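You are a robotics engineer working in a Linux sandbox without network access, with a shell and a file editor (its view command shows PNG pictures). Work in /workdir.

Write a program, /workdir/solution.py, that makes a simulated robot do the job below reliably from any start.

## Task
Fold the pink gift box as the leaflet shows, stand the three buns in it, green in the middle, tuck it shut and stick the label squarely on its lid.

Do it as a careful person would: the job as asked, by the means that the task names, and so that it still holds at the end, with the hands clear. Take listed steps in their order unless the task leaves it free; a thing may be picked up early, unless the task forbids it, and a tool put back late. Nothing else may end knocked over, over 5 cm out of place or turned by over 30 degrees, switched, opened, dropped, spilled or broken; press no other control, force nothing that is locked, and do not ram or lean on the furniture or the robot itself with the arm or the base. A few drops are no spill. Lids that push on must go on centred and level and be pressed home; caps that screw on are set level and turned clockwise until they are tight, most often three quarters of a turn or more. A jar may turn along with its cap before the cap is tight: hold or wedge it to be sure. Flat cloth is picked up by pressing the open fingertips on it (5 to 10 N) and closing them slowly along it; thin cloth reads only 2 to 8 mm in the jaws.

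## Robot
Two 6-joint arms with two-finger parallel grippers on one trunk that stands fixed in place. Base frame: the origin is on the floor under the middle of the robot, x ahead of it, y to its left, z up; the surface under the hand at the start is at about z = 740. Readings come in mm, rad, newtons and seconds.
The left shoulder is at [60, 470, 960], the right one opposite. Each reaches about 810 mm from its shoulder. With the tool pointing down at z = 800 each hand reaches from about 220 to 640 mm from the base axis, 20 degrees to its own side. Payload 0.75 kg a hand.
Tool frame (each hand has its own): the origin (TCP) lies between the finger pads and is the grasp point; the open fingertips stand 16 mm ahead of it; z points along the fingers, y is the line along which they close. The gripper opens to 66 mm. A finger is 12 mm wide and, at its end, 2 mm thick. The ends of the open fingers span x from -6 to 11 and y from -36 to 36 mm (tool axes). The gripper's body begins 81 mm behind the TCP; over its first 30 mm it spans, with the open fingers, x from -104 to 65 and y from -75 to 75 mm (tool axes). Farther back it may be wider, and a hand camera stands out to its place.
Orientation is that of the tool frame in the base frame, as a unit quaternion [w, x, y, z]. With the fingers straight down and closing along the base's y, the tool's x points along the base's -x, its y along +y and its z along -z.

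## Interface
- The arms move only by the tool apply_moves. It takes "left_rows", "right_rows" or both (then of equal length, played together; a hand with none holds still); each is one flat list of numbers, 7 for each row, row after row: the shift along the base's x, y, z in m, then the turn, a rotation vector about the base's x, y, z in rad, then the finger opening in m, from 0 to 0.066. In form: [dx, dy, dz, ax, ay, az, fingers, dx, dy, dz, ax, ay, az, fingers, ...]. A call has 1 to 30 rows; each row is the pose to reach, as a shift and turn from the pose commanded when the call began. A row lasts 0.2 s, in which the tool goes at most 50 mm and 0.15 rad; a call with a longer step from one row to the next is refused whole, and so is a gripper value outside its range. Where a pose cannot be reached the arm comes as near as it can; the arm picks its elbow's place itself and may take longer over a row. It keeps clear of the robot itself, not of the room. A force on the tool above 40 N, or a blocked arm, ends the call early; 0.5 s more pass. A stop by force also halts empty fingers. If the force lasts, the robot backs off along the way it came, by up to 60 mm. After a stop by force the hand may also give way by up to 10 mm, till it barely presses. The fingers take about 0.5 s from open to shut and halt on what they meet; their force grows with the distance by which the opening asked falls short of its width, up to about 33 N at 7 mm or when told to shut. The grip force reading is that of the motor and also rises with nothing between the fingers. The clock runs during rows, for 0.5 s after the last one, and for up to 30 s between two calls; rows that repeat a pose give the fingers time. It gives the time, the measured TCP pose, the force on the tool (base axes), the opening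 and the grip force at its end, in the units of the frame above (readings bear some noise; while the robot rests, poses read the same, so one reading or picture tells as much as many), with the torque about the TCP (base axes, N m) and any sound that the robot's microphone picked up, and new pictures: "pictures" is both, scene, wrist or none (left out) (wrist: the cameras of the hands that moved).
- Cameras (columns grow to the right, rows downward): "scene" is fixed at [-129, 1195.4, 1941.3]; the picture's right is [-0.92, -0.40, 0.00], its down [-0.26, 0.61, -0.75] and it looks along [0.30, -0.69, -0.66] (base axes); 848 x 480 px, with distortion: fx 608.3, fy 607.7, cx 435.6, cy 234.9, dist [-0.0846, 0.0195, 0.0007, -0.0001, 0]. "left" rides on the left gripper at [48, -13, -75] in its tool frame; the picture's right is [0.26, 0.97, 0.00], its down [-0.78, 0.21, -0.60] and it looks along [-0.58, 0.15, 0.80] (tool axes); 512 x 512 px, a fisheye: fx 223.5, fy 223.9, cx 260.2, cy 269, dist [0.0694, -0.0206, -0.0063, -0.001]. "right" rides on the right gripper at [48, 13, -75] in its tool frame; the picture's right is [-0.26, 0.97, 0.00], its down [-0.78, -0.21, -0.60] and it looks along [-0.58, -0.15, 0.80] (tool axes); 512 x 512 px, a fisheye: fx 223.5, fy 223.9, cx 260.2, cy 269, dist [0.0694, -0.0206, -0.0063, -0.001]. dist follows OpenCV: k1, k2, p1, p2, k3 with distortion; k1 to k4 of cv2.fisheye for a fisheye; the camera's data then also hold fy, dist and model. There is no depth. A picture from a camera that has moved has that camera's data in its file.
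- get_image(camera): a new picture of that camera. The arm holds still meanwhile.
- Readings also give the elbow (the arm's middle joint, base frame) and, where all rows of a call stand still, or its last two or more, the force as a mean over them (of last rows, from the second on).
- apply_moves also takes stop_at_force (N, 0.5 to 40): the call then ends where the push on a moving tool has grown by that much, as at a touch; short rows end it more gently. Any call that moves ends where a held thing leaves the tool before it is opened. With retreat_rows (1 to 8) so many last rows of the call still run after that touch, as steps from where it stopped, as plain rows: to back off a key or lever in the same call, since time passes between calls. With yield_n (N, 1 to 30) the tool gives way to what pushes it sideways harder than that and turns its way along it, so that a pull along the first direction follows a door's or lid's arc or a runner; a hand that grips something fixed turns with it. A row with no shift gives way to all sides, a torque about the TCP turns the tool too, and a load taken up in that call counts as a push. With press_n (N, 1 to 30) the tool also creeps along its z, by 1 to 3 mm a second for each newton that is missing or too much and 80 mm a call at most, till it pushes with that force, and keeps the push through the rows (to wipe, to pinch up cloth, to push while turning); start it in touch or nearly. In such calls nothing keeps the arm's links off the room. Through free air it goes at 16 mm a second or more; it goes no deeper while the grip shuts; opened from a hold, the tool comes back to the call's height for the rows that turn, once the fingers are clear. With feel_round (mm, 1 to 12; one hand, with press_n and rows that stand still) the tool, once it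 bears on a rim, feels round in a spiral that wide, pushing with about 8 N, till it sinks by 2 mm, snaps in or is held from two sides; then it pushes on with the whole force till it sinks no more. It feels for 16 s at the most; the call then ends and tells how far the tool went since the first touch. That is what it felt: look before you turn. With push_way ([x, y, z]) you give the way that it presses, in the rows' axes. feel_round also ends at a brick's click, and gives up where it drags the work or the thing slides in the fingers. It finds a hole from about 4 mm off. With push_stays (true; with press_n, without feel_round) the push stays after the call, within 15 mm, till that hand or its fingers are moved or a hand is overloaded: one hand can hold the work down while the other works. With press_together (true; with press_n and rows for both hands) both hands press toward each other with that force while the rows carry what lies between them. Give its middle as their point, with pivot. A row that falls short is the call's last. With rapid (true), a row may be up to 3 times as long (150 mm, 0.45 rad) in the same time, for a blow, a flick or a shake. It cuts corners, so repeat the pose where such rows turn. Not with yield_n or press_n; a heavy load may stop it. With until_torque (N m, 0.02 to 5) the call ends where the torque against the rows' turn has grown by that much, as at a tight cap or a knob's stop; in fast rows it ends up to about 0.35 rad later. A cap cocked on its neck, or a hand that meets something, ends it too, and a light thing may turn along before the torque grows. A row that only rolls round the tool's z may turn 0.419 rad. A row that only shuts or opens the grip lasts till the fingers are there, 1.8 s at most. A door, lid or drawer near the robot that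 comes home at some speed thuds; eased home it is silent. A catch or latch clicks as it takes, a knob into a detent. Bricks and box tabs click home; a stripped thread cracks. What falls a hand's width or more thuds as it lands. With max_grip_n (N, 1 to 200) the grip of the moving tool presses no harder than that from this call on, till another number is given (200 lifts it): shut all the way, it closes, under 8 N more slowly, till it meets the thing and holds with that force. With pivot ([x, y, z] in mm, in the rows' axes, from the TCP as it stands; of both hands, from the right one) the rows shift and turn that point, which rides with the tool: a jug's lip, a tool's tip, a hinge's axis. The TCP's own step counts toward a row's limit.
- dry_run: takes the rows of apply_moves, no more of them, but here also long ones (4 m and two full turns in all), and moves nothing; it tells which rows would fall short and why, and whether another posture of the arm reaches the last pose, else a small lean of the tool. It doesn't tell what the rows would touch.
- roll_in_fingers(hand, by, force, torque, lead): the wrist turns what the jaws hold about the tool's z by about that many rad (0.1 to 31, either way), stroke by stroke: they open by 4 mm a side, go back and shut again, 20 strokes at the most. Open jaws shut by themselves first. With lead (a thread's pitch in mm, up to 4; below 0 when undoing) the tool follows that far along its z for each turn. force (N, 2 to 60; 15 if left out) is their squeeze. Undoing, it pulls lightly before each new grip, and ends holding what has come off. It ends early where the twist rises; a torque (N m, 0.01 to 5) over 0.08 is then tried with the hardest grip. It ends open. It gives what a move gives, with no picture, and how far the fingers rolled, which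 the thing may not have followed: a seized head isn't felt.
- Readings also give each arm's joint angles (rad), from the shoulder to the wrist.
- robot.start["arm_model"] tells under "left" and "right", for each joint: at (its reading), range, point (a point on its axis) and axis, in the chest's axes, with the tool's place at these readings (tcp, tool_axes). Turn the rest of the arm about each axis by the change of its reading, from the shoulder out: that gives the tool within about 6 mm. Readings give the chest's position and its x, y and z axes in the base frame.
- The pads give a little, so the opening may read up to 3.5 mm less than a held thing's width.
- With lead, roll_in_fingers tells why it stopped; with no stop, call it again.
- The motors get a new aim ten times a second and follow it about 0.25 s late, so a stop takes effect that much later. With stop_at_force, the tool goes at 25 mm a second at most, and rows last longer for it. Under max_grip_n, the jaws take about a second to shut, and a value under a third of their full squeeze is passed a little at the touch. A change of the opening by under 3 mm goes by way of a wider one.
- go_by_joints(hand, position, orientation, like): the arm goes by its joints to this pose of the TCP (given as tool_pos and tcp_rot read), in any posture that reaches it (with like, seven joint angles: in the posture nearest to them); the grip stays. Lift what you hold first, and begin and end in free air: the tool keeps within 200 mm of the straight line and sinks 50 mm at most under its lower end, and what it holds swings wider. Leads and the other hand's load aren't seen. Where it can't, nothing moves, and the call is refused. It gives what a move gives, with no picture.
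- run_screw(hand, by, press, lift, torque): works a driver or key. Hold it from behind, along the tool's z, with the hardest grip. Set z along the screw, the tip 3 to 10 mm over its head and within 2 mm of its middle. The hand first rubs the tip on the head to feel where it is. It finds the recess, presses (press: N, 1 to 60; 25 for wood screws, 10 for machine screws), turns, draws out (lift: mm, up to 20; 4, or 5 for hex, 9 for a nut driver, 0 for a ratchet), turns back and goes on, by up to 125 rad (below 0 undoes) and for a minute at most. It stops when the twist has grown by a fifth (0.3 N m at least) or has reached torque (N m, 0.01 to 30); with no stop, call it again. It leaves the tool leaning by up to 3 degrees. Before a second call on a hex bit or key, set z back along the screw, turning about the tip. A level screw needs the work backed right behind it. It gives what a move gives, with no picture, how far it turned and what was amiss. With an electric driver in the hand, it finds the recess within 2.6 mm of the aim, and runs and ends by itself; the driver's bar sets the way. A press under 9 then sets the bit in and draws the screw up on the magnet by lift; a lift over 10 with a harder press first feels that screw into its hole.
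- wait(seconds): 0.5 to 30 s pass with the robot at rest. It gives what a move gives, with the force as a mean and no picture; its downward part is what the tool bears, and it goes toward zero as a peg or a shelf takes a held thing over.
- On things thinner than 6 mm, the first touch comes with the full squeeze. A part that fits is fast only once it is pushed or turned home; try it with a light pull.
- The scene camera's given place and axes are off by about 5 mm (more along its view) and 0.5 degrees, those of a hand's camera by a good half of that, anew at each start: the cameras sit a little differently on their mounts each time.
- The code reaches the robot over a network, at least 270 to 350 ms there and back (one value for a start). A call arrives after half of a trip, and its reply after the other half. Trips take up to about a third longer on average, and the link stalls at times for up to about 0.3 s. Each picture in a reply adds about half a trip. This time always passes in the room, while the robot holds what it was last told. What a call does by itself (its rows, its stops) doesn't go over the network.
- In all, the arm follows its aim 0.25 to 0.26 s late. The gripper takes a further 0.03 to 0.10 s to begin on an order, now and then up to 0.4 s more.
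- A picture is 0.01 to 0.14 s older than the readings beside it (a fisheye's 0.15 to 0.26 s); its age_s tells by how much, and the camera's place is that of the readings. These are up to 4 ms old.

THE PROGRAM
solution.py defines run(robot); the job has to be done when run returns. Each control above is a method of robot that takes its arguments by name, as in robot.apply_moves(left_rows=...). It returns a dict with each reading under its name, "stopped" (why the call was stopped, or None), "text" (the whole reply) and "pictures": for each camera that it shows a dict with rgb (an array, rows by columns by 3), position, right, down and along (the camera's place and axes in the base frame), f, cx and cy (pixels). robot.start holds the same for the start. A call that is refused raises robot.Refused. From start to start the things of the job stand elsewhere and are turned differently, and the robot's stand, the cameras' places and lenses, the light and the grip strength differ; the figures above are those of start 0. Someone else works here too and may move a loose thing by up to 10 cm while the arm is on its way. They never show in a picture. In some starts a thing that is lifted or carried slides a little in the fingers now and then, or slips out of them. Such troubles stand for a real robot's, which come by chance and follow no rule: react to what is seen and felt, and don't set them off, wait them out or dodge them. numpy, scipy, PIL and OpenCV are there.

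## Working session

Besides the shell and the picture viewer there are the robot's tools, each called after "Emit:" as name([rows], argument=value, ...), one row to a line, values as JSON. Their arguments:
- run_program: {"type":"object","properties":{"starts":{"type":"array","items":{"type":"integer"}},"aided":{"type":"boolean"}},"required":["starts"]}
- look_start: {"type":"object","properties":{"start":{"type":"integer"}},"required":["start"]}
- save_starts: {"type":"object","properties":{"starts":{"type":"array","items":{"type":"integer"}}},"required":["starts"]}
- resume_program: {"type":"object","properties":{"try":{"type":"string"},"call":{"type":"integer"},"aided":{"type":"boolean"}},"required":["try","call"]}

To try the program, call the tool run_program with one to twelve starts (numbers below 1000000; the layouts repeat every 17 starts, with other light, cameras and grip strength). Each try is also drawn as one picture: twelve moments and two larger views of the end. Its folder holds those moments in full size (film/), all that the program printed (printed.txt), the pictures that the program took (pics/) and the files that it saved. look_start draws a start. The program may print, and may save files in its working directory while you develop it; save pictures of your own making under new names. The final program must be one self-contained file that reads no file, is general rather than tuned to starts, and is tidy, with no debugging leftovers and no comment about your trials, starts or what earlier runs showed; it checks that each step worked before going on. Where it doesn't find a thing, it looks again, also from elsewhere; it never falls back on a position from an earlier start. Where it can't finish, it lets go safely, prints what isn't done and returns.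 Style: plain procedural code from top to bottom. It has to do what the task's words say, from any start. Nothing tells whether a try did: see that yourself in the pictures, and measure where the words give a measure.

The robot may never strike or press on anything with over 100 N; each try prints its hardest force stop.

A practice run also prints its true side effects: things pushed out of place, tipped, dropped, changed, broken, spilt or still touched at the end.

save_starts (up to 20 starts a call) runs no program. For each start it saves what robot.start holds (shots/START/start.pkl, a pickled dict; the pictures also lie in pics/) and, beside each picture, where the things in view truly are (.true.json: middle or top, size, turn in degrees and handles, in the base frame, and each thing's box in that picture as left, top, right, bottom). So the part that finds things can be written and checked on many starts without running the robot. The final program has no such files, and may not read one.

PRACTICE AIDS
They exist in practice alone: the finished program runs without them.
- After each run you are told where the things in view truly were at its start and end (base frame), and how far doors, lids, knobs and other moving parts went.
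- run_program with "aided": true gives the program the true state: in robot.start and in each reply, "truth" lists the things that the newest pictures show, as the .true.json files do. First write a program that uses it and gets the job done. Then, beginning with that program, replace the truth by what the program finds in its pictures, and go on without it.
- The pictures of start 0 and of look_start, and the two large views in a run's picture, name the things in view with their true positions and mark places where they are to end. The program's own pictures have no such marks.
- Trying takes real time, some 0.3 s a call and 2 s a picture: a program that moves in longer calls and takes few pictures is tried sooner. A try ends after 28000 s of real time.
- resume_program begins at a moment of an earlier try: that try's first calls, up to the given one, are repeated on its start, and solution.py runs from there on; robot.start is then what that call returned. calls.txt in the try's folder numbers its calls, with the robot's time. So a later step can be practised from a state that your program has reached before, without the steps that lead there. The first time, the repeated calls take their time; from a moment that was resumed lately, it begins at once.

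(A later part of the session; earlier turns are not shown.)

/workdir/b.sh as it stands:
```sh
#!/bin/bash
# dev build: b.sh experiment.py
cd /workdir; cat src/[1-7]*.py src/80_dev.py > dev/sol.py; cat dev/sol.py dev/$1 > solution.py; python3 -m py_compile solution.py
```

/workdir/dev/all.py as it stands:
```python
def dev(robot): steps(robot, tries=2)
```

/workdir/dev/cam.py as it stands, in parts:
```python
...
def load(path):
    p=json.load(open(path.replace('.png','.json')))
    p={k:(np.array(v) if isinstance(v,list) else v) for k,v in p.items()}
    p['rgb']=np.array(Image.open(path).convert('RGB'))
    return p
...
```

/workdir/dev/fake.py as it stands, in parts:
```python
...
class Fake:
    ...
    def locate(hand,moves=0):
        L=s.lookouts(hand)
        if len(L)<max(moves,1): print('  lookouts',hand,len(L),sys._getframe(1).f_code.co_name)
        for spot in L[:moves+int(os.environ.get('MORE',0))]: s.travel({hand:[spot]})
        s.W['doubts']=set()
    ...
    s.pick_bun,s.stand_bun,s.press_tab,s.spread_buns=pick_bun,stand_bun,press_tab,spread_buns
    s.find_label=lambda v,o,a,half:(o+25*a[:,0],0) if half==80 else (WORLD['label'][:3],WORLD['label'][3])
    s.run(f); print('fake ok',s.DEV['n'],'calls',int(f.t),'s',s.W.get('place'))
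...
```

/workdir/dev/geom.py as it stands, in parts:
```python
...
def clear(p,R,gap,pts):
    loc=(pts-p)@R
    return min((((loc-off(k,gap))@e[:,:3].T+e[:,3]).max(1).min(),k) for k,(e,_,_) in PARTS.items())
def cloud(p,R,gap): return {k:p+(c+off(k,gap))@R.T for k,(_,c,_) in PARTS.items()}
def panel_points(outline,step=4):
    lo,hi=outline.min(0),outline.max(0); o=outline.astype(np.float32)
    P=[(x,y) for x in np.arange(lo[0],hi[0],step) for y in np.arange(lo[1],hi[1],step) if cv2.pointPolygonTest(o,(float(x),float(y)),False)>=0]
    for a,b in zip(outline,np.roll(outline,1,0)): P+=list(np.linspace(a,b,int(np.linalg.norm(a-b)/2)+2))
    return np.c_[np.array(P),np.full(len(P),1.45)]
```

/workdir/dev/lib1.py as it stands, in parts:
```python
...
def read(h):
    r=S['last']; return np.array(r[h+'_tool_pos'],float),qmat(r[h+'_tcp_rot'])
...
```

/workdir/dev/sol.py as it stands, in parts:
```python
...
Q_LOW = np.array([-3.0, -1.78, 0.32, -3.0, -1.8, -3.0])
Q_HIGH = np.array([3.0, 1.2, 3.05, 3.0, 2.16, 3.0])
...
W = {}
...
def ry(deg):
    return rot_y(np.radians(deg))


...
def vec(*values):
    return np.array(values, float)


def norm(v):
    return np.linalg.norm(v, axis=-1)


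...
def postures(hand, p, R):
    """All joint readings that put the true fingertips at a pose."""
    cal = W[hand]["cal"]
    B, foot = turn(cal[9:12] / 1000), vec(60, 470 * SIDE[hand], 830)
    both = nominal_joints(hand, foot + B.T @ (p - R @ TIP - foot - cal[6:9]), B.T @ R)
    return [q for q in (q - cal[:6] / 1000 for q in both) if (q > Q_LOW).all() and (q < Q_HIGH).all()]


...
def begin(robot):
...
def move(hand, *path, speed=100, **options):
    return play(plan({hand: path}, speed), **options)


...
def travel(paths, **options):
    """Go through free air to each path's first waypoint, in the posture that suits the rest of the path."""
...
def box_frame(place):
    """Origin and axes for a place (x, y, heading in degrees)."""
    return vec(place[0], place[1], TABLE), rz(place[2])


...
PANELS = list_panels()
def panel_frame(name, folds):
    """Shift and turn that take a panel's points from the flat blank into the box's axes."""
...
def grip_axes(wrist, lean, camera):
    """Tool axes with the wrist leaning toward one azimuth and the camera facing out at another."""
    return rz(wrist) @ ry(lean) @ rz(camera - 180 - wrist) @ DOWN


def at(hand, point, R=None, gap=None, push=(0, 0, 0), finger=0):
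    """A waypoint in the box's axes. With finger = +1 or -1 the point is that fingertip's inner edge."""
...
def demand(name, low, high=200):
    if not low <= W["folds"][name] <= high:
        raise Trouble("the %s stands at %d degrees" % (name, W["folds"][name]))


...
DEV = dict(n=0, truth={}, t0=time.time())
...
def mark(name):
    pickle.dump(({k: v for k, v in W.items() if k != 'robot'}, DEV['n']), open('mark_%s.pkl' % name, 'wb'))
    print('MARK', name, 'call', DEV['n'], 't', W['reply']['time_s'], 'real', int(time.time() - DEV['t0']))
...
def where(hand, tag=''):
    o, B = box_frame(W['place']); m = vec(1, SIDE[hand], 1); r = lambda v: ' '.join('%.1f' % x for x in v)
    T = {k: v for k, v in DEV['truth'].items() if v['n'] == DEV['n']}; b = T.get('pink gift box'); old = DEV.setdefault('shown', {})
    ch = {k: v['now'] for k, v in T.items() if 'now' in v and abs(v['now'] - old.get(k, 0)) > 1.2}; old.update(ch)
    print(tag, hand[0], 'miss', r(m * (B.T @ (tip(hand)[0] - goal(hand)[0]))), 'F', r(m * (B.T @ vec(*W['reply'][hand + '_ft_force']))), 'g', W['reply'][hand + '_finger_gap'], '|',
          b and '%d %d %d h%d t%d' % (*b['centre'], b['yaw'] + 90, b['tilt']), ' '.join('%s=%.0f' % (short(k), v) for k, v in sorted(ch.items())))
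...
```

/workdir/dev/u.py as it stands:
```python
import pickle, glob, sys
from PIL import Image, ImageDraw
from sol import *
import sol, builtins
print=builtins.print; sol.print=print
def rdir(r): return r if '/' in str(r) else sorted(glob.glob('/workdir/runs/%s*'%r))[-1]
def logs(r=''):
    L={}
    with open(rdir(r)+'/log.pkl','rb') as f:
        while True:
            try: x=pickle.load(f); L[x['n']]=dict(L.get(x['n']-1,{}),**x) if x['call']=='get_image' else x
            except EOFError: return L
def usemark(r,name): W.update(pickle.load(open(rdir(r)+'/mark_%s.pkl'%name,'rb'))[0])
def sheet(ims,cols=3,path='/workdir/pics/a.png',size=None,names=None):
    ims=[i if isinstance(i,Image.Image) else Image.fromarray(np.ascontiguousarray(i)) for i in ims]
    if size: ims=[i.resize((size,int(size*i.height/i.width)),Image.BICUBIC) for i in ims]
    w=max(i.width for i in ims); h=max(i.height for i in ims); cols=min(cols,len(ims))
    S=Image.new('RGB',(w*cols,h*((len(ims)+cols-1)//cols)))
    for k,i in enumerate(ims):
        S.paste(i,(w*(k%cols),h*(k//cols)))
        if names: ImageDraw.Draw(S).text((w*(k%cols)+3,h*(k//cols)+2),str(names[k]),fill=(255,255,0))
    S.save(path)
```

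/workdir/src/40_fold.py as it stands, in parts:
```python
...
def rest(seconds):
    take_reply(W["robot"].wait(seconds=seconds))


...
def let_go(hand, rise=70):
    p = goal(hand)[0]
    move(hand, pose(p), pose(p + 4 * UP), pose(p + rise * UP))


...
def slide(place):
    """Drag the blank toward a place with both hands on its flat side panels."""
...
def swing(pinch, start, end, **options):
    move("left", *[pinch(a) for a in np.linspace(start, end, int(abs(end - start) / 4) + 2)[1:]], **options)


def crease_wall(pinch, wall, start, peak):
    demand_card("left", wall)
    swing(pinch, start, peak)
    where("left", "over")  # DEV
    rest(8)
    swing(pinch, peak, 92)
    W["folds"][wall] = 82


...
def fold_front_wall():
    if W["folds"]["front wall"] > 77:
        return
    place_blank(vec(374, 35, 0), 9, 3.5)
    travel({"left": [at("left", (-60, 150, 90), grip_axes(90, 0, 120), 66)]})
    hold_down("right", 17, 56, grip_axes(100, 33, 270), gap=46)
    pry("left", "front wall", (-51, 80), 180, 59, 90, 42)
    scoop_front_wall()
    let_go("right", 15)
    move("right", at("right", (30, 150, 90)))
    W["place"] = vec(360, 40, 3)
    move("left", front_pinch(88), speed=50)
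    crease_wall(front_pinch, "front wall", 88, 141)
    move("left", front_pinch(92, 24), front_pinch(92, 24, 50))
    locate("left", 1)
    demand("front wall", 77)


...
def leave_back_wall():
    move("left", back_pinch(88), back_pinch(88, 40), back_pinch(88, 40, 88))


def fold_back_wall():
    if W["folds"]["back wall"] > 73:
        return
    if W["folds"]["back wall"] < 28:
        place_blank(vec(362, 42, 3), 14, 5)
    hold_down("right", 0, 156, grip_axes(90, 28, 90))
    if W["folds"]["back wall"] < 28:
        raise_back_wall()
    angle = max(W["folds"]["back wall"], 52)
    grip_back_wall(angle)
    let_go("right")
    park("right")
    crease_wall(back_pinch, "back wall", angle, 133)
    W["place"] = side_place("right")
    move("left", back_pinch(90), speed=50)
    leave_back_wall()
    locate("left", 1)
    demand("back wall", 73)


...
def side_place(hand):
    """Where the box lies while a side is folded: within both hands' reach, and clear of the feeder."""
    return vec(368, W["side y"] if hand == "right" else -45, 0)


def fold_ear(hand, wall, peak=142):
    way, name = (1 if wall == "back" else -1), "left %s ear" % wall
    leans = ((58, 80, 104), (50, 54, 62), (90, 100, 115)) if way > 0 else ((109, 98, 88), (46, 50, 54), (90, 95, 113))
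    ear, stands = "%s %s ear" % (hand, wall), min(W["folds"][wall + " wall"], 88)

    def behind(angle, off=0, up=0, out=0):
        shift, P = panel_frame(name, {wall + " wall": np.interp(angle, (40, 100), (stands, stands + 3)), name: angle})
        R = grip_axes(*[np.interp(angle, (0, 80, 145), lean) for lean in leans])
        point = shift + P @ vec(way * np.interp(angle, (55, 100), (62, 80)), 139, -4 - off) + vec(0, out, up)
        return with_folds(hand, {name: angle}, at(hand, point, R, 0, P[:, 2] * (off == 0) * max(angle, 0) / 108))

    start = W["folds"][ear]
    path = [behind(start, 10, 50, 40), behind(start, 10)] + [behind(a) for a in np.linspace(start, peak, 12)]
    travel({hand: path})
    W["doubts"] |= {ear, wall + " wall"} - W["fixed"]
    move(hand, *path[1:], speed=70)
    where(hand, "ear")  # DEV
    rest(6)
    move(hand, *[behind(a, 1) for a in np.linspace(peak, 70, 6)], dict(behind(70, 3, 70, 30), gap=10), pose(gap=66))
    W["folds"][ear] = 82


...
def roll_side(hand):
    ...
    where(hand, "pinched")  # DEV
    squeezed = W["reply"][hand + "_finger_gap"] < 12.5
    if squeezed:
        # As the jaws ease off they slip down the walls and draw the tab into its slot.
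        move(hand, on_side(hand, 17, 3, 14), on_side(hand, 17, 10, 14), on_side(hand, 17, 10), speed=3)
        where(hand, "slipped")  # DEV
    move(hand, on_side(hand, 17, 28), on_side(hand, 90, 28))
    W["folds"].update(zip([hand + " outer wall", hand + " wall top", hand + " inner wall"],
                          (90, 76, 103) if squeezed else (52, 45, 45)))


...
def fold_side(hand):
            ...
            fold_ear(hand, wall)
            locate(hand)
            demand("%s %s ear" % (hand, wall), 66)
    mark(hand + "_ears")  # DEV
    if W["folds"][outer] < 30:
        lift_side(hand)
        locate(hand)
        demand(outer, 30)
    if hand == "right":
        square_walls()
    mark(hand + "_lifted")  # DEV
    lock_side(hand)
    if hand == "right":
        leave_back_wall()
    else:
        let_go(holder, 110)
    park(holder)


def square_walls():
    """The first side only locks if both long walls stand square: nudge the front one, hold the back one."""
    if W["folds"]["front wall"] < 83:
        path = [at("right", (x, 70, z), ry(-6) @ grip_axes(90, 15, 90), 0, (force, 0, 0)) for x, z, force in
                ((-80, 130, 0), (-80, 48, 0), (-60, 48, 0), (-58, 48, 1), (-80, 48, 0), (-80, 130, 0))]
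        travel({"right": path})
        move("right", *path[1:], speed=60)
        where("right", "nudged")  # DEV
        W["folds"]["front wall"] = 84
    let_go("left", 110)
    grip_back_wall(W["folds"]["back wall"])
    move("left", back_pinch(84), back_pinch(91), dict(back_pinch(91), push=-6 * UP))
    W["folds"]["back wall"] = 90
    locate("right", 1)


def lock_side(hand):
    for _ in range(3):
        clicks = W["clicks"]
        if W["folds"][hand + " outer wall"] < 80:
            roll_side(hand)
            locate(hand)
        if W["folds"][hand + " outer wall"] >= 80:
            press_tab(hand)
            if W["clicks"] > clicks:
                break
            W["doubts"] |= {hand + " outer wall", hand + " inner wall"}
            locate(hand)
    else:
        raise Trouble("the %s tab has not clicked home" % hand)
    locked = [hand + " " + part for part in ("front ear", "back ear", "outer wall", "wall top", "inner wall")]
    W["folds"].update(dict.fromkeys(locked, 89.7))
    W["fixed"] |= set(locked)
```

```bash
cd /workdir && python3 - <<'E'
p='src/40_fold.py'; s=open(p).read()
def rep(a,b):
    global s
    assert s.count(a)==1,(s.count(a),a)
    s=s.replace(a,b)
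rep('''    swing(pinch, start, peak)
    where("left", "over")  # DEV
    rest(8)
    swing(pinch, peak, 92)
    W["folds"][wall] = 82
''','''    W["doubts"] |= {wall, "left " + ear}
    swing(pinch, start, 128)
    swing(pinch, 128, peak, max_grip_n=10)
    rest(8)
    where("left", "over")  # DEV
    swing(pinch, peak, 128)
    swing(pinch, 128, 92, max_grip_n=200)
    W["folds"].update({wall: 87, "left " + ear: -8})
''')
rep('''def crease_wall(pinch, wall, start, peak):
''','''def crease_wall(pinch, wall, ear, start, peak):
''')
rep('crease_wall(front_pinch, "front wall", 88, 141)','crease_wall(front_pinch, "front wall", "front ear", 88, 152)')
rep('crease_wall(back_pinch, "back wall", angle, 133)','crease_wall(back_pinch, "back wall", "back ear", angle, 151)')
rep('''    demand("front wall", 77)''','''    W["folds"]["right front ear"] = W["folds"]["left front ear"]
    demand("front wall", 82)''')
rep('W["folds"]["front wall"] > 77','W["folds"]["front wall"] > 82')
rep('W["folds"]["back wall"] > 73','W["folds"]["back wall"] > 81')
rep('demand("back wall", 73)','demand("back wall", 81)')
rep('''    if hand == "right":
        square_walls()
    mark(hand + "_lifted")  # DEV
    lock_side(hand)
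    if hand == "right":
        leave_back_wall()
    else:
        let_go(holder, 110)
''','''    for wall in ("back wall", "front wall"):
        if W["folds"][wall] < 86:
            nudge_wall(hand, wall)
    locate(hand, 1)
    mark(hand + "_lifted")  # DEV
    lock_side(hand)
    let_go(holder, 110)
''')
a=s.index("def square_walls"); b=s.index("def lock_side")
s=s[:a]+'''def nudge_wall(hand, wall):
    """Folding an ear tips its wall outward, but a side only locks over walls that stand square."""
    way, R = (1, grip_axes(52, 52, 90)) if wall == "back wall" else (-1, ry(-6) @ grip_axes(90, 15, 90))
    path = [at(hand, (way * x, y, z), R, 0, (-way * force, 0, 0)) for x, y, z, force in
            ((110, 130, 100, 0), (82, 75, 46, 0), (58, 75, 46, 0), (55, 75, 46, 1.5))]
    travel({hand: path})
    W["doubts"].add(wall)
    move(hand, *path[1:], path[-1], *path[::-1], speed=70)
    where(hand, "nudged")  # DEV
    W["folds"][wall] = 87


'''+s[b:]
rep("(90, 76, 103) if squeezed","(90, 68, 110) if squeezed")
open(p,'w').write(s)
E
./b.sh all.py; python3 dev/fake.py 4 | grep "nudge\|fold_ear\|swing\|fake ok" | cut -c1-200; grep -h "TROUBLE\|Error\|tight" /tmp/fake/4/log.txt | cut -c1-200
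```

```text
  92 swing:1<crease_wall:4 6 rows: l table 4 (5 rail)
  94 swing:1<crease_wall:7 6 rows: l table 7 (0 rail)
  107 travel:15<fold_ear:13 26 rows: r RLW 2 (9 rail)
  108 fold_ear:15<fold_side:14 17 rows: r RIW -1 (11 eye)
  110 fold_ear:18<fold_side:14 12 rows: r RBE 2 (2 f-); r RIW 1 (4 eye)
  111 travel:15<fold_ear:13 17 rows: r plate 10 (16 rail)
  112 fold_ear:15<fold_side:14 17 rows: r plate 5 (4 rail); r RFE -3 (5 f-)
  114 fold_ear:18<fold_side:14 12 rows: r RFE 2 (4 f+)
  143 travel:15<fold_ear:13 26 rows: l LLW -4 (4 rail)
  144 fold_ear:15<fold_side:14 17 rows: l LIW -0 (11 eye)
  146 fold_ear:18<fold_side:14 12 rows: l LBE 2 (2 f+); l LIW 1 (4 eye)
  147 travel:15<fold_ear:13 17 rows: l plate 10 (16 rail)
  148 fold_ear:15<fold_side:14 17 rows: l plate 5 (4 rail); l LFE -3 (5 f+)
  150 fold_ear:18<fold_side:14 12 rows: l LFE 2 (4 f-)
fake ok 268 calls 821 s [326.   0.  15.]
[106] tight travel right (np.float64(-3.303053581000018), (-40, 0, 30)) -1.801317587366956 43.502843860569214
[142] tight travel left (np.float64(-2.731710536761259), (0, 50, 30)) -1.801317587366956 40.871553982333886
```

```bash
cd /workdir && python3 - <<'E'
p='dev/fake.py'; s=open(p).read()
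s=s.replace("    s.find_label=lambda","""    fe,cw=s.fold_ear,s.crease_wall
    def fold_ear(h,w): fe(h,w); s.W['folds'][w+' wall']-=9*(h=='right')
    def crease_wall(*a):
        cw(*a); s.DEV.pop('after',0); s.W['folds'].update({a[1]:89 if 'front' in a[1] else 86,'left front ear':-15})
    s.fold_ear,s.crease_wall=fold_ear,crease_wall
    s.find_label=lambda""")
open(p,'w').write(s)
E
python3 dev/fake.py 4 | awk '$1>96 && $1<160' | grep -v "roll_side\|press_tab\|carry" | cut -c1-200; grep -h "TROUBLE\|Error\|tight" /tmp/fake/4/log.txt | cut -c1-200
```

```text
  107 travel:15<fold_ear:13 26 rows: r RLW 2 (9 rail)
  108 fold_ear:15<fold_ear:0 17 rows: r RIW -1 (11 eye)
  110 fold_ear:18<fold_ear:0 12 rows: r RBE 2 (2 f-); r RIW 1 (4 eye)
  111 travel:15<fold_ear:13 17 rows: r plate 6 (16 rail)
  112 fold_ear:15<fold_ear:0 17 rows: r plate 1 (4 rail); r RFE -4 (5 f-)
  114 fold_ear:18<fold_ear:0 12 rows: r RFE 1 (5 f+)
  116 lift_side:5<fold_side:19 27 rows: r RIW -6 (9 f-)
  120 nudge_wall:7<fold_side:24 20 rows: r lim 2 (5); r RLW -10 (8 rail); r BW -7 (8 f+); r L -7 (8 f+); r RBE -2 (8 f+)
  122 nudge_wall:7<fold_side:24 20 rows: r FW -4 (8 f+)
  148 fold_ear:15<fold_ear:0 17 rows: l LIW -0 (11 eye)
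  150 fold_ear:18<fold_ear:0 12 rows: l LBE 1 (5 f-); l LIW 1 (4 eye)
  151 travel:15<fold_ear:13 17 rows: l plate 6 (16 rail)
  152 fold_ear:15<fold_ear:0 17 rows: l plate 0 (4 rail); l LFE -4 (5 f+)
  154 fold_ear:18<fold_ear:0 12 rows: l LFE 2 (4 f-)
  156 lift_side:5<fold_side:19 27 rows: l LIW -6 (9 f+)
[106] tight travel right (np.float64(-3.303053581000018), (-40, 0, 30)) -1.801317587366956 43.502843860569214
```

```bash
cd /workdir/dev && cat > srch.py <<'E'
from u import *
import geom, itertools
PP={k:geom.panel_points(v[3],6) for k,v in PANELS.items()}
def setup(): 
    class R: start=pickle.load(open('/workdir/shots/2/start.pkl','rb'))
    begin(R)
def cardpts(folds,skip=()):
    o,B=box_frame(W['place']); out=[]
    for k in PP:
        if k in skip: continue
        t,R=panel_frame(k,folds); P=o+(t+PP[k]@R.T)@B.T
        if P[:,2].max()>745: out.append(P)
    return np.vstack(out)
def score(hand,pt,P,near=14):
    qs=postures(hand,pt['p'],pt['R'])
    if not qs: return (-99,)*4
    j=max(min((q-Q_LOW).min(),(Q_HIGH-q).min(),abs(q[4])) for q in qs)
    c=geom.cloud(pt['p'],pt['R'],pt['gap']); a=np.vstack([v for k,v in c.items() if k[0]!='f']); f=np.vstack(list(c.values()))
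    return (geom.clear(pt['p'],pt['R'],pt['gap'],P[norm(P-pt['p'])>near])[0],a[:,2].min()-740,np.maximum(f[:,0]-185,f[:,2]-838).min(),j*50)
E
cat > t1.py <<'E'
from srch import *
setup(); W['place']=vec(374,45,0); res=[]
F=lambda b:{'back wall':b,'front wall':85,'right back ear':78,'right front ear':84,'right outer wall':50,'right wall top':17,'right inner wall':23}
P={b:cardpts(F(b)) for b in (73,92)}
for w,l,c,y in itertools.product((30,45,60),(40,50,60,70),(90,135,180,225,270,315,0,45),(75,90)):
    R=grip_axes(w,l,c); sc=[]
    for b in P:
        t,M=panel_frame('back wall',{'back wall':b}); sc.append(score('right',at('right',t+M@vec(97,y,-5),R,0),P[b],30))
    sc=np.min(sc,0); res.append((sc.min(),w,l,c,y,sc))
for r in sorted(res,key=lambda r:-r[0])[:8]: print(r[1:])
E
python3 t1.py
```

```text
(60, 70, 90, 90, array([  3.7,  10.4, 215.7,   2.1]))
(60, 70, 45, 90, array([  2.1,  11. , 215.3,   2.6]))
(60, 70, 90, 75, array([  3.2,  10.4, 215.7,   0.8]))
(60, 60, 180, 90, array([  0.5,  17.8, 224. ,   5.7]))
(45, 50, 0, 90, array([ -0.5,  44.6, 206.8,   0.3]))
(60, 60, 180, 75, array([ -2.2,  17.8, 224. ,   4.2]))
(60, 70, 0, 75, array([  0.7,  -2.9, 194.1,   1.4]))
(60, 70, 0, 90, array([  1.1,  -2.9, 194.1,   2.8]))
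```

```bash
cd /workdir && python3 - <<'E'
p='src/40_fold.py'; s=open(p).read()
a=s.index("def nudge_wall"); b=s.index("def lock_side")
s=s[:a]+'''def nudge_wall(hand, wall):
    """Folding an ear tips its wall outward, but a side only locks over walls that stand square."""
    if wall == "back wall":
        R = grip_axes(90, 55, 90)
        path = [at(hand, point, R, 66, (-force, 0, 0), np.sign(R[0, 1])) for point, force in
                (((100, 160, 160), 0), ((100, 90, 114), 0), ((47, 90, 114), 0.7))]
    else:
        path = [at(hand, (x, 70, z), ry(-6) @ grip_axes(90, 15, 90), 0, (force, 0, 0)) for x, z, force in
                ((-80, 130, 0), (-80, 48, 0), (-60, 48, 0), (-57, 48, 1.2))]
    travel({hand: path})
    W["doubts"].add(wall)
    move(hand, *path[1:], path[-1], path[-1], *path[::-1], speed=70)
    where(hand, "nudged")  # DEV
    W["folds"][wall] = 87


'''+s[b:]
s=s.replace("((109, 98, 88), (46, 50, 54), (90, 95, 113))","((106, 98, 88), (46, 50, 54), (90, 95, 113))").replace("return vec(368, W","return vec(372, W")
open(p,'w').write(s)
E
./b.sh all.py; python3 dev/fake.py 4 | awk '$1>96 && $1<160' | grep -v "roll_side\|press_tab\|carry" | cut -c1-200; grep -h "TROUBLE\|Error\|tight" /tmp/fake/4/log.txt | cut -c1-200;  grep '^\[' runs/051_start3/log.txt | sed -n 5,16p | cut -c1-180
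```

```text
  107 travel:15<fold_ear:13 26 rows: r RLW 2 (9 rail)
  108 fold_ear:15<fold_ear:0 17 rows: r RIW -1 (11 eye)
  110 fold_ear:18<fold_ear:0 12 rows: r RBE 2 (2 f-); r RIW 1 (4 eye)
  112 fold_ear:15<fold_ear:0 17 rows: r plate 8 (4 rail); r RFE -4 (5 f-)
  114 fold_ear:18<fold_ear:0 12 rows: r RFE 1 (5 f+)
  116 lift_side:5<fold_side:19 27 rows: r RIW -6 (9 f-)
  120 nudge_wall:11<fold_side:24 23 rows: r L 0 (7 f-); r RLW -10 (8 f-)
  122 nudge_wall:11<fold_side:24 21 rows: r FW -5 (8 f+)
  148 fold_ear:15<fold_ear:0 17 rows: l LIW -0 (11 eye)
  150 fold_ear:18<fold_ear:0 12 rows: l LBE 1 (5 f-); l LIW 1 (4 eye)
  152 fold_ear:15<fold_ear:0 17 rows: l plate 8 (4 rail); l LFE -5 (5 f+)
  154 fold_ear:18<fold_ear:0 12 rows: l LFE 2 (4 f-)
  156 lift_side:5<fold_side:19 27 rows: l LIW -6 (9 f+)
[106] tight travel right (np.float64(-3.2293034178011837), (-40, 0, 30)) -1.8013175873669667 43.91288560219499
[10] MARK survey call 10 t 41.7 real 31
[12] buns [('purple', array([575.2, 295.6, 740. ])), ('purple', array([293.3, 331.4, 740. ])), ('green', array([416.9, 331.8, 740. ]))]
[15] bun at [416.9 331.8 740. ] [array([0.3, 1.2, 0. ])]
[17] gripped l miss -0.6 0.5 -0.5 F -3.1 -0.0 2.2 g 53.1 | 334 21 741 h-23 t0 
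[22] down l miss 0.5 1.2 0.1 F -3.2 -0.4 4.8 g 53.1 | 334 21 741 h-23 t0 
[26] buns [('purple', array([291.5, 333.1, 740. ])), ('purple', array([573.7, 297.2, 740. ])), ('green', array([420.7, 392.5, 740. ]))]
[30] bun at [573.7 297.2 740. ] []
[30] TROUBLE clear a bun is no longer where it was
[38] see l 1 q0.87 [336  22 -23] err [0.  0.5 0. ] s0.7 
[40] see l 2 q0.89 [336  22 -23] err [0.1 0.5 0. ] s0.5 
[42] buns [('purple', array([556.3, 220. , 740. ])), ('purple', array([292.4, 332. , 740. ])), ('green', array([421. , 390.4, 740. ]))]
[45] bun at [556.3 220.  740. ] [array([ 3.6, -0.4,  0. ])]
```

Emit:
run_program(starts=[2,0,1,3,4], aided=true)

```text
start 2: the program ran to its end; ended at 610 s after 217 calls; force stops 1, the hardest at 40 N; side effects: gift box is still touched; picture: runs/055_start2/film.png
truly, at the start (base frame, mm): pink gift box middle [359.0, -28.0, 741.0], turned -58.0 degrees; purple cased bun middle [282.0, 341.0, 759.0], turned -115.0 degrees; green cased bun middle [399.0, 339.0, 759.0], turned -72.0 degrees; purple cased bun middle [620.0, 261.0, 759.0], turned -20.0 degrees; order label middle [520.0, -346.0, 815.0], turned -87.0 degrees; pink gift box left back ear middle [361.0, 118.0, 741.0], turned to 0.0 degrees (shut 90.0, open 0.0); pink gift box left lid wing middle [434.0, 153.0, 741.0], turned to 0.0 degrees (shut 90.0, open 0.0); pink gift box left inner wall middle [254.0, 138.0, 741.0], turned to -0.0 degrees (shut 90.0, open 0.0); pink gift box left wall top middle [271.0, 112.0, 741.0], turned to -0.0 degrees (shut 90.0, open 0.0); pink gift box left outer wall middle [288.0, 84.0, 741.0], turned to -0.0 degrees (shut 90.0, open 0.0); pink gift box front wall middle [291.0, -70.0, 741.0],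 turned to 0.0 degrees (shut 90.0, open 0.0); pink gift box left front ear middle [227.0, 34.0, 741.0], turned to -0.0 degrees (shut 90.0, open 0.0); pink gift box right front ear middle [357.0, -174.0, 741.0], turned to -0.0 degrees (shut 90.0, open 0.0); pink gift box back wall middle [427.0, 15.0, 741.0], turned to -0.0 degrees (shut 90.0, open 0.0); pink gift box right outer wall middle [429.0, -140.0, 741.0], turned to -0.0 degrees (shut 90.0, open 0.0); pink gift box lid middle [494.0, 57.0, 741.0], turned to -0.0 degrees (shut 90.0, open 0.0)
truly, at the end (base frame, mm): pink gift box middle [370.0, 38.0, 741.0], turned -87.0 degrees; purple cased bun middle [282.0, 341.0, 759.0], turned -115.0 degrees; green cased bun middle [402.0, 391.0, 759.0], turned -63.0 degrees; purple cased bun middle [580.0, 389.0, 759.0], turned -20.0 degrees; order label middle [520.0, -346.0, 815.0], turned -87.0 degrees; pink gift box left outer wall middle [363.0, 170.0, 742.0], turned to 0.3 degrees (shut 90.0, open 0.0); pink gift box left front ear middle [303.0, 156.0, 768.0], turned to -14.3 degrees (shut 90.0, open 0.0); pink gift box left back ear middle [420.0, 163.0, 769.0], turned to 0.1 degrees (shut 90.0, open 0.0); pink gift box front wall middle [315.0, 35.0, 770.0], turned to 82.2 degrees (shut 90.0, open 0.0); pink gift box right inner wall middle [376.0, -79.0, 808.0], turned to 71.6 degrees (shut 90.0, open 0.0); pink gift box back wall middle [426.0, 41.0, 770.0], turned to 79.7 degrees (shut 90.0, open 0.0); pink gift box left wall top middle [361.0, 203.0, 742.0], turned to 0.6 degrees (shut 90.0, open 0.0); pink gift box right wall top middle [377.0, -102.0, 790.0], turned to 26.2 degrees (shut 90.0, open 0.0); pink gift box right front ear middle [342.0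, -67.0, 772.0], turned to 81.9 degrees (shut 90.0, open 0.0); pink gift box right lid wing middle [446.0, -71.0, 848.0], turned to -1.1 degrees (shut 90.0, open 0.0); pink gift box right outer wall middle [376.0, -83.0, 764.0], turned to 51.2 degrees (shut 90.0, open 0.0)
truly, parts that move: pink gift box left back ear turns from 90 (shut) to 0 (open) degrees: 0 at the start, -17.4 to 61.1 on the way, 0.1 at the end; pink gift box left lid wing turns from 90 (shut) to 0 (open) degrees: 0 at the start, -10.8 to 1.4 on the way, -1.1 at the end; pink gift box left inner wall turns from 90 (shut) to 0 (open) degrees: -0 at the start, -0 to -0 on the way, -0 at the end; pink gift box left wall top turns from 90 (shut) to 0 (open) degrees: -0 at the start, -0 to 1.3 on the way, 0.6 at the end; pink gift box left outer wall turns from 90 (shut) to 0 (open) degrees: -0 at the start, -0 to 1.7 on the way, 0.3 at the end; pink gift box front wall turns from 90 (shut) to 0 (open) degrees: 0 at the start, 0 to 149.5 on the way, 82.2 at the end; pink gift box left front ear turns from 90 (shut) to 0 (open) degrees: -0 at the start, -31.9 to -0 on the way, -14.3 at the end; pink gift box right front ear turns from 90 (shut) to 0 (open) degrees: -0 at the start, -31.9 to 139.5 on the way, 81.9 at the end
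lock_side:1493 < fold_side:1459 < <lambda>:1971 < steps:2082 < dev:2088 < run:2012 Trouble('the right tab has not clicked home')

start 0: the program ran to its end; ended at 653 s after 237 calls; force stops 1, the hardest at 40 N; side effects: gift box is still touched; gift box right side is still touched; gift box right inner is still touched; picture: runs/055_start0/film.png
truly, at the start (base frame, mm): pink gift box middle [342.0, -40.0, 741.0], turned -113.0 degrees; purple cased bun middle [303.0, 330.0, 759.0], turned -105.0 degrees; green cased bun middle [411.0, 261.0, 759.0], turned -5.0 degrees; purple cased bun middle [585.0, 212.0, 759.0], turned 42.0 degrees; order label middle [467.0, -349.0, 815.0], turned -113.0 degrees; pink gift box left inner wall middle [420.0, 140.0, 741.0], turned to -0.0 degrees (shut 90.0, open 0.0); pink gift box left wall top middle [407.0, 112.0, 741.0], turned to -0.0 degrees (shut 90.0, open 0.0); pink gift box left front ear middle [318.0, 104.0, 741.0], turned to -0.0 degrees (shut 90.0, open 0.0); pink gift box left outer wall middle [394.0, 82.0, 741.0], turned to -0.0 degrees (shut 90.0, open 0.0); pink gift box right front ear middle [221.0, -121.0, 741.0], turned to -0.0 degrees (shut 90.0, open 0.0); pink gift box left back ear middle [463.0, 41.0, 741.0], turned to 0.0 degrees (shut 90.0, open 0.0); pink gift box front wall middle [268.0, -8.0, 741.0], turned to 0.0 degrees (shut 90.0, open 0.0); pink gift box right outer wall middle [289.0, -161.0, 741.0], turned to -0.0 degrees (shut 90.0, open 0.0); pink gift box right wall top middle [276.0, -191.0, 741.0], turned to -0.0 degrees (shut 90.0, open 0.0); pink gift box right back ear middle [366.0, -183.0, 741.0], turned to 0.0 degrees (shut 90.0, open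 0.0); pink gift box right inner wall middle [264.0, -220.0, 741.0], turned to -0.0 degrees (shut 90.0, open 0.0)
truly, at the end (base frame, mm): pink gift box middle [389.0, 39.0, 741.0], turned -89.0 degrees; purple cased bun middle [303.0, 330.0, 759.0], turned -105.0 degrees; green cased bun middle [407.0, 393.0, 759.0], turned 16.0 degrees; purple cased bun middle [529.0, 393.0, 759.0], turned 51.0 degrees; order label middle [467.0, -349.0, 815.0], turned -113.0 degrees; pink gift box right inner wall middle [390.0, -41.0, 791.0], turned to 109.5 degrees (shut 90.0, open 0.0); pink gift box right wall top middle [391.0, -66.0, 803.0], turned to 14.5 degrees (shut 90.0, open 0.0); pink gift box right outer wall middle [391.0, -66.0, 771.0], turned to 88.4 degrees (shut 90.0, open 0.0); pink gift box right front ear middle [358.0, -62.0, 771.0], turned to 89.2 degrees (shut 90.0, open 0.0); pink gift box right back ear middle [422.0, -60.0, 770.0], turned to 92.1 degrees (shut 90.0, open 0.0); pink gift box front wall middle [334.0, 37.0, 770.0], turned to 83.6 degrees (shut 90.0, open 0.0); pink gift box left outer wall middle [386.0, 171.0, 742.0], turned to 0.6 degrees (shut 90.0, open 0.0); pink gift box back wall middle [442.0, 40.0, 771.0], turned to 86.2 degrees (shut 90.0, open 0.0); pink gift box left front ear middle [326.0, 159.0, 768.0], turned to -13.2 degrees (shut 90.0, open 0.0); pink gift box right lid wing middle [451.0, -73.0, 849.0], turned to -1.4 degrees (shut 90.0, open 0.0); pink gift box left back ear middle [439.0, 162.0, 769.0], turned to 1.1 degrees (shut 90.0, open 0.0)
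truly, parts that move: pink gift box left inner wall turns from 90 (shut) to 0 (open) degrees: -0 at the start, -0.1 to -0 on the way, -0.1 at the end; pink gift box left wall top turns from 90 (shut) to 0 (open) degrees: -0 at the start, -0 to 0.3 on the way, 0.1 at the end; pink gift box left front ear turns from 90 (shut) to 0 (open) degrees: -0 at the start, -29.7 to 0.1 on the way, -13.2 at the end; pink gift box left outer wall turns from 90 (shut) to 0 (open) degrees: -0 at the start, -0 to 1.1 on the way, 0.6 at the end; pink gift box right front ear turns from 90 (shut) to 0 (open) degrees: -0 at the start, -29.7 to 141.9 on the way, 89.2 at the end; pink gift box left back ear turns from 90 (shut) to 0 (open) degrees: 0 at the start, -15.7 to 61.2 on the way, 1.1 at the end; pink gift box front wall turns from 90 (shut) to 0 (open) degrees: 0 at the start, 0 to 149 on the way, 83.6 at the end; pink gift box right outer wall turns from 90 (shut) to 0 (open) degrees: -0 at the start, -0.2 to 91 on the way, 88.4 at the end
play:253 < move:293 < roll_side:1392 < lock_side:1484 < fold_side:1459 < <lambda>:1971 < steps:2082 < dev:2088 < run:2012 Trouble('the arm stopped: stopped in row 21 (right hand): the force on the tool passed its limit at 40 N (the readings are from after the stop); the commanded pose is now the measured one')

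start 1: the program ran to its end; ended at 568 s after 195 calls; force stops 2, the hardest at 40 N; side effects: gift box is still touched; gift box right side is still touched; gift box right inner is still touched; picture: runs/055_start1/film.png
truly, at the start (base frame, mm): pink gift box middle [357.0, -48.0, 741.0], turned -89.0 degrees; purple cased bun middle [260.0, 358.0, 759.0], turned -86.0 degrees; green cased bun middle [447.0, 227.0, 759.0], turned -66.0 degrees; purple cased bun middle [426.0, 346.0, 759.0], turned 41.0 degrees; order label middle [495.0, -322.0, 815.0], turned -100.0 degrees; pink gift box front wall middle [277.0, -50.0, 741.0], turned to 0.0 degrees (shut 90.0, open 0.0); pink gift box left inner wall middle [352.0, 148.0, 741.0], turned to -0.0 degrees (shut 90.0, open 0.0); pink gift box right outer wall middle [360.0, -181.0, 741.0], turned to -0.0 degrees (shut 90.0, open 0.0); pink gift box back wall middle [438.0, -46.0, 741.0], turned to -0.0 degrees (shut 90.0, open 0.0); pink gift box right front ear middle [281.0, -173.0, 741.0], turned to -0.0 degrees (shut 90.0, open 0.0); pink gift box left wall top middle [353.0, 116.0, 741.0], turned to -0.0 degrees (shut 90.0, open 0.0); pink gift box right back ear middle [439.0, -169.0, 741.0], turned to 0.0 degrees (shut 90.0, open 0.0); pink gift box right wall top middle [361.0, -213.0, 741.0], turned to -0.0 degrees (shut 90.0, open 0.0); pink gift box left outer wall middle [354.0, 84.0, 741.0], turned to -0.0 degrees (shut 90.0, open 0.0); pink gift box right inner wall middle [362.0, -245.0, 741.0], turned to -0.0 degrees (shut 90.0, open 0.0); pink gift box left front ear middle [275.0, 72.0, 741.0], turned to -0.0 degrees (shut 90.0, open 0.0)
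truly, at the end (base frame, mm): pink gift box middle [379.0, 45.0, 741.0], turned -89.0 degrees; purple cased bun middle [260.0, 358.0, 759.0], turned -86.0 degrees; green cased bun middle [356.0, 326.0, 759.0], turned -58.0 degrees; order label middle [495.0, -322.0, 815.0], turned -100.0 degrees; pink gift box right wall top middle [381.0, -56.0, 802.0], turned to 32.2 degrees (shut 90.0, open 0.0); pink gift box right inner wall middle [380.0, -30.0, 790.0], turned to 89.2 degrees (shut 90.0, open 0.0); pink gift box right outer wall middle [381.0, -58.0, 771.0], turned to 90.5 degrees (shut 90.0, open 0.0); pink gift box right front ear middle [348.0, -55.0, 772.0], turned to 90.5 degrees (shut 90.0, open 0.0); pink gift box right back ear middle [410.0, -54.0, 769.0], turned to 92.0 degrees (shut 90.0, open 0.0); pink gift box front wall middle [323.0, 44.0, 770.0], turned to 82.2 degrees (shut 90.0, open 0.0); pink gift box left outer wall middle [376.0, 177.0, 742.0], turned to 0.6 degrees (shut 90.0, open 0.0); pink gift box back wall middle [430.0, 46.0, 771.0], turned to 90.5 degrees (shut 90.0, open 0.0); pink gift box right lid wing middle [433.0, -67.0, 850.0], turned to -1.4 degrees (shut 90.0, open 0.0); pink gift box left front ear middle [316.0, 165.0, 768.0], turned to -13.6 degrees (shut 90.0, open 0.0); pink gift box left back ear middle [427.0, 168.0, 769.0], turned to 1.3 degrees (shut 90.0, open 0.0); pink gift box left wall top middle [375.0, 210.0, 742.0], turned to -0.0 degrees (shut 90.0, open 0.0)
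truly, parts that move: pink gift box front wall turns from 90 (shut) to 0 (open) degrees: 0 at the start, 0 to 149.2 on the way, 82.2 at the end; pink gift box left inner wall turns from 90 (shut) to 0 (open) degrees: -0 at the start, -0 to 0.1 on the way, 0 at the end; pink gift box right outer wall turns from 90 (shut) to 0 (open) degrees: -0 at the start, -1.1 to 93 on the way, 90.5 at the end; pink gift box back wall turns from 90 (shut) to 0 (open) degrees: -0 at the start, -0.5 to 143.5 on the way, 90.5 at the end; pink gift box right front ear turns from 90 (shut) to 0 (open) degrees: -0 at the start, -30.6 to 143.6 on the way, 90.5 at the end; pink gift box left wall top turns from 90 (shut) to 0 (open) degrees: -0 at the start, -0 to 0.2 on the way, -0 at the end; pink gift box right back ear turns from 90 (shut) to 0 (open) degrees: 0 at the start, -4.9 to 134.5 on the way, 92 at the end; pink gift box right wall top turns from 90 (shut) to 0 (open) degrees: -0 at the start, -0.2 to 73.4 on the way, 32.2 at the end
play:253 < move:293 < roll_side:1392 < lock_side:1484 < fold_side:1459 < <lambda>:1971 < steps:2082 < dev:2088 < run:2012 Trouble('the arm stopped: stopped in row 21 (right hand): the force on the tool passed its limit at 40 N (the readings are from after the stop); the commanded pose is now the measured one')

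start 3: the program ran to its end; ended at 601 s after 205 calls; force stops 1, the hardest at 41 N; side effects: gift box is still touched; picture: runs/055_start3/film.png
truly, at the start (base frame, mm): pink gift box middle [334.0, 21.0, 741.0], turned -113.0 degrees; purple cased bun middle [291.0, 332.0, 759.0], turned -121.0 degrees; green cased bun middle [414.0, 332.0, 759.0], turned -20.0 degrees; purple cased bun middle [573.0, 296.0, 759.0], turned 41.0 degrees; order label middle [417.0, -360.0, 815.0], turned -84.0 degrees; pink gift box back wall middle [408.0, -11.0, 741.0], turned to -0.0 degrees (shut 90.0, open 0.0); pink gift box right back ear middle [359.0, -123.0, 741.0], turned to 0.0 degrees (shut 90.0, open 0.0); pink gift box right outer wall middle [282.0, -101.0, 741.0], turned to -0.0 degrees (shut 90.0, open 0.0); pink gift box right wall top middle [270.0, -131.0, 741.0], turned to -0.0 degrees (shut 90.0, open 0.0); pink gift box front wall middle [260.0, 52.0, 741.0], turned to 0.0 degrees (shut 90.0, open 0.0); pink gift box lid middle [481.0, -41.0, 741.0], turned to -0.0 degrees (shut 90.0, open 0.0); pink gift box right front ear middle [214.0, -61.0, 741.0], turned to -0.0 degrees (shut 90.0, open 0.0); pink gift box left inner wall middle [411.0, 202.0, 741.0], turned to -0.0 degrees (shut 90.0, open 0.0); pink gift box right lid wing middle [437.0, -146.0, 741.0], turned to 0.0 degrees (shut 90.0, open 0.0); pink gift box left front ear middle [309.0, 165.0, 741.0], turned to -0.0 degrees (shut 90.0, open 0.0); pink gift box right inner wall middle [257.0, -160.0, 741.0], turned to -0.0 degrees (shut 90.0, open 0.0)
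truly, at the end (base frame, mm): pink gift box middle [366.0, 52.0, 741.0], turned -90.0 degrees; purple cased bun middle [291.0, 332.0, 759.0], turned -121.0 degrees; green cased bun middle [417.0, 391.0, 759.0], turned -11.0 degrees; purple cased bun middle [571.0, 393.0, 759.0], turned 46.0 degrees; order label middle [417.0, -360.0, 815.0], turned -84.0 degrees; pink gift box left outer wall middle [365.0, 184.0, 742.0], turned to 0.1 degrees (shut 90.0, open 0.0); pink gift box front wall middle [312.0, 51.0, 770.0], turned to 84.3 degrees (shut 90.0, open 0.0); pink gift box left front ear middle [306.0, 173.0, 768.0], turned to -12.8 degrees (shut 90.0, open 0.0); pink gift box back wall middle [423.0, 52.0, 770.0], turned to 79.9 degrees (shut 90.0, open 0.0); pink gift box left back ear middle [421.0, 174.0, 769.0], turned to 1.1 degrees (shut 90.0, open 0.0); pink gift box right inner wall middle [367.0, -64.0, 806.0], turned to 71.9 degrees (shut 90.0, open 0.0); pink gift box right wall top middle [367.0, -89.0, 790.0], turned to 30.7 degrees (shut 90.0, open 0.0); pink gift box left wall top middle [365.0, 216.0, 742.0], turned to 0.7 degrees (shut 90.0, open 0.0); pink gift box right front ear middle [335.0, -51.0, 771.0], turned to 84.2 degrees (shut 90.0, open 0.0); pink gift box right lid wing middle [437.0, -61.0, 848.0], turned to -1.0 degrees (shut 90.0, open 0.0); pink gift box right outer wall middle [367.0, -70.0, 764.0], turned to 51.1 degrees (shut 90.0, open 0.0)
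truly, parts that move: pink gift box back wall turns from 90 (shut) to 0 (open) degrees: -0 at the start, -0.1 to 144 on the way, 79.9 at the end; pink gift box right back ear turns from 90 (shut) to 0 (open) degrees: 0 at the start, -6.4 to 132.4 on the way, 78.3 at the end; pink gift box right outer wall turns from 90 (shut) to 0 (open) degrees: -0 at the start, -0.4 to 92.4 on the way, 51.1 at the end; pink gift box right wall top turns from 90 (shut) to 0 (open) degrees: -0 at the start, -0 to 71.9 on the way, 30.7 at the end; pink gift box front wall turns from 90 (shut) to 0 (open) degrees: 0 at the start, 0 to 148.8 on the way, 84.3 at the end; pink gift box lid turns from 90 (shut) to 0 (open) degrees: -0 at the start, -4.4 to 1.4 on the way, 1.2 at the end; pink gift box right front ear turns from 90 (shut) to 0 (open) degrees: -0 at the start, -28.9 to 143.1 on the way, 84.2 at the end; pink gift box left inner wall turns from 90 (shut) to 0 (open) degrees: -0 at the start, -0 to -0 on the way, -0 at the end
lock_side:1493 < fold_side:1459 < <lambda>:1971 < steps:2082 < dev:2088 < run:2012 Trouble('the right tab has not clicked home')

start 4: the program ran to its end; ended at 618 s after 215 calls; force stops 1, the hardest at 42 N; side effects: gift box is still touched; picture: runs/055_start4/film.png
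truly, at the start (base frame, mm): pink gift box middle [341.0, 26.0, 741.0], turned -123.0 degrees; purple cased bun middle [258.0, 278.0, 759.0], turned -66.0 degrees; green cased bun middle [381.0, 345.0, 759.0], turned -43.0 degrees; purple cased bun middle [499.0, 321.0, 759.0], turned 49.0 degrees; order label middle [452.0, -350.0, 815.0], turned -93.0 degrees; pink gift box left inner wall middle [449.0, 190.0, 741.0], turned to -0.0 degrees (shut 90.0, open 0.0); pink gift box left front ear middle [342.0, 172.0, 741.0], turned to -0.0 degrees (shut 90.0, open 0.0); pink gift box left wall top middle [431.0, 164.0, 741.0], turned to -0.0 degrees (shut 90.0, open 0.0); pink gift box right outer wall middle [268.0, -85.0, 741.0], turned to -0.0 degrees (shut 90.0, open 0.0); pink gift box left outer wall middle [413.0, 137.0, 741.0], turned to -0.0 degrees (shut 90.0, open 0.0); pink gift box right wall top middle [250.0, -112.0, 741.0], turned to -0.0 degrees (shut 90.0, open 0.0); pink gift box right front ear middle [207.0, -33.0, 741.0], turned to -0.0 degrees (shut 90.0, open 0.0); pink gift box right back ear middle [339.0, -120.0, 741.0], turned to 0.0 degrees (shut 90.0, open 0.0); pink gift box right inner wall middle [233.0, -138.0, 741.0], turned to 0.0 degrees (shut 90.0, open 0.0); pink gift box front wall middle [274.0, 70.0, 741.0], turned to 0.0 degrees (shut 90.0, open 0.0); pink gift box back wall middle [408.0, -18.0, 741.0], turned to -0.0 degrees (shut 90.0, open 0.0)
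truly, at the end (base frame, mm): pink gift box middle [374.0, 43.0, 741.0], turned -88.0 degrees; purple cased bun middle [278.0, 329.0, 759.0], turned -45.0 degrees; green cased bun middle [381.0, 345.0, 759.0], turned -43.0 degrees; purple cased bun middle [498.0, 389.0, 759.0], turned 59.0 degrees; order label middle [452.0, -350.0, 815.0], turned -93.0 degrees; pink gift box left outer wall middle [370.0, 176.0, 742.0], turned to 0.3 degrees (shut 90.0, open 0.0); pink gift box front wall middle [320.0, 41.0, 770.0], turned to 84.1 degrees (shut 90.0, open 0.0); pink gift box left front ear middle [311.0, 163.0, 768.0], turned to -11.4 degrees (shut 90.0, open 0.0); pink gift box left back ear middle [427.0, 167.0, 769.0], turned to 0.2 degrees (shut 90.0, open 0.0); pink gift box back wall middle [431.0, 45.0, 770.0], turned to 79.4 degrees (shut 90.0, open 0.0); pink gift box right inner wall middle [378.0, -74.0, 808.0], turned to 71.5 degrees (shut 90.0, open 0.0); pink gift box right wall top middle [379.0, -97.0, 790.0], turned to 25.9 degrees (shut 90.0, open 0.0); pink gift box left wall top middle [369.0, 208.0, 742.0], turned to 0.6 degrees (shut 90.0, open 0.0); pink gift box right front ear middle [346.0, -60.0, 771.0], turned to 83.1 degrees (shut 90.0, open 0.0); pink gift box right lid wing middle [450.0, -68.0, 848.0], turned to -1.2 degrees (shut 90.0, open 0.0); pink gift box right outer wall middle [378.0, -78.0, 764.0], turned to 51.0 degrees (shut 90.0, open 0.0)
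truly, parts that move: pink gift box left inner wall turns from 90 (shut) to 0 (open) degrees: -0 at the start, -0.1 to -0 on the way, -0.1 at the end; pink gift box left front ear turns from 90 (shut) to 0 (open) degrees: -0 at the start, -27 to 0.1 on the way, -11.4 at the end; pink gift box left wall top turns from 90 (shut) to 0 (open) degrees: -0 at the start, -0 to 0.9 on the way, 0.6 at the end; pink gift box right outer wall turns from 90 (shut) to 0 (open) degrees: -0 at the start, -0.7 to 93.1 on the way, 51 at the end; pink gift box left outer wall turns from 90 (shut) to 0 (open) degrees: -0 at the start, -0 to 1.4 on the way, 0.3 at the end; pink gift box right wall top turns from 90 (shut) to 0 (open) degrees: -0 at the start, -0 to 78.5 on the way, 25.9 at the end; pink gift box right front ear turns from 90 (shut) to 0 (open) degrees: -0 at the start, -27 to 141.4 on the way, 83.1 at the end; pink gift box right back ear turns from 90 (shut) to 0 (open) degrees: 0 at the start, -5 to 130.7 on the way, 79.7 at the end
lock_side:1493 < fold_side:1459 < <lambda>:1971 < steps:2082 < dev:2088 < run:2012 Trouble('the right tab has not clicked home')
```

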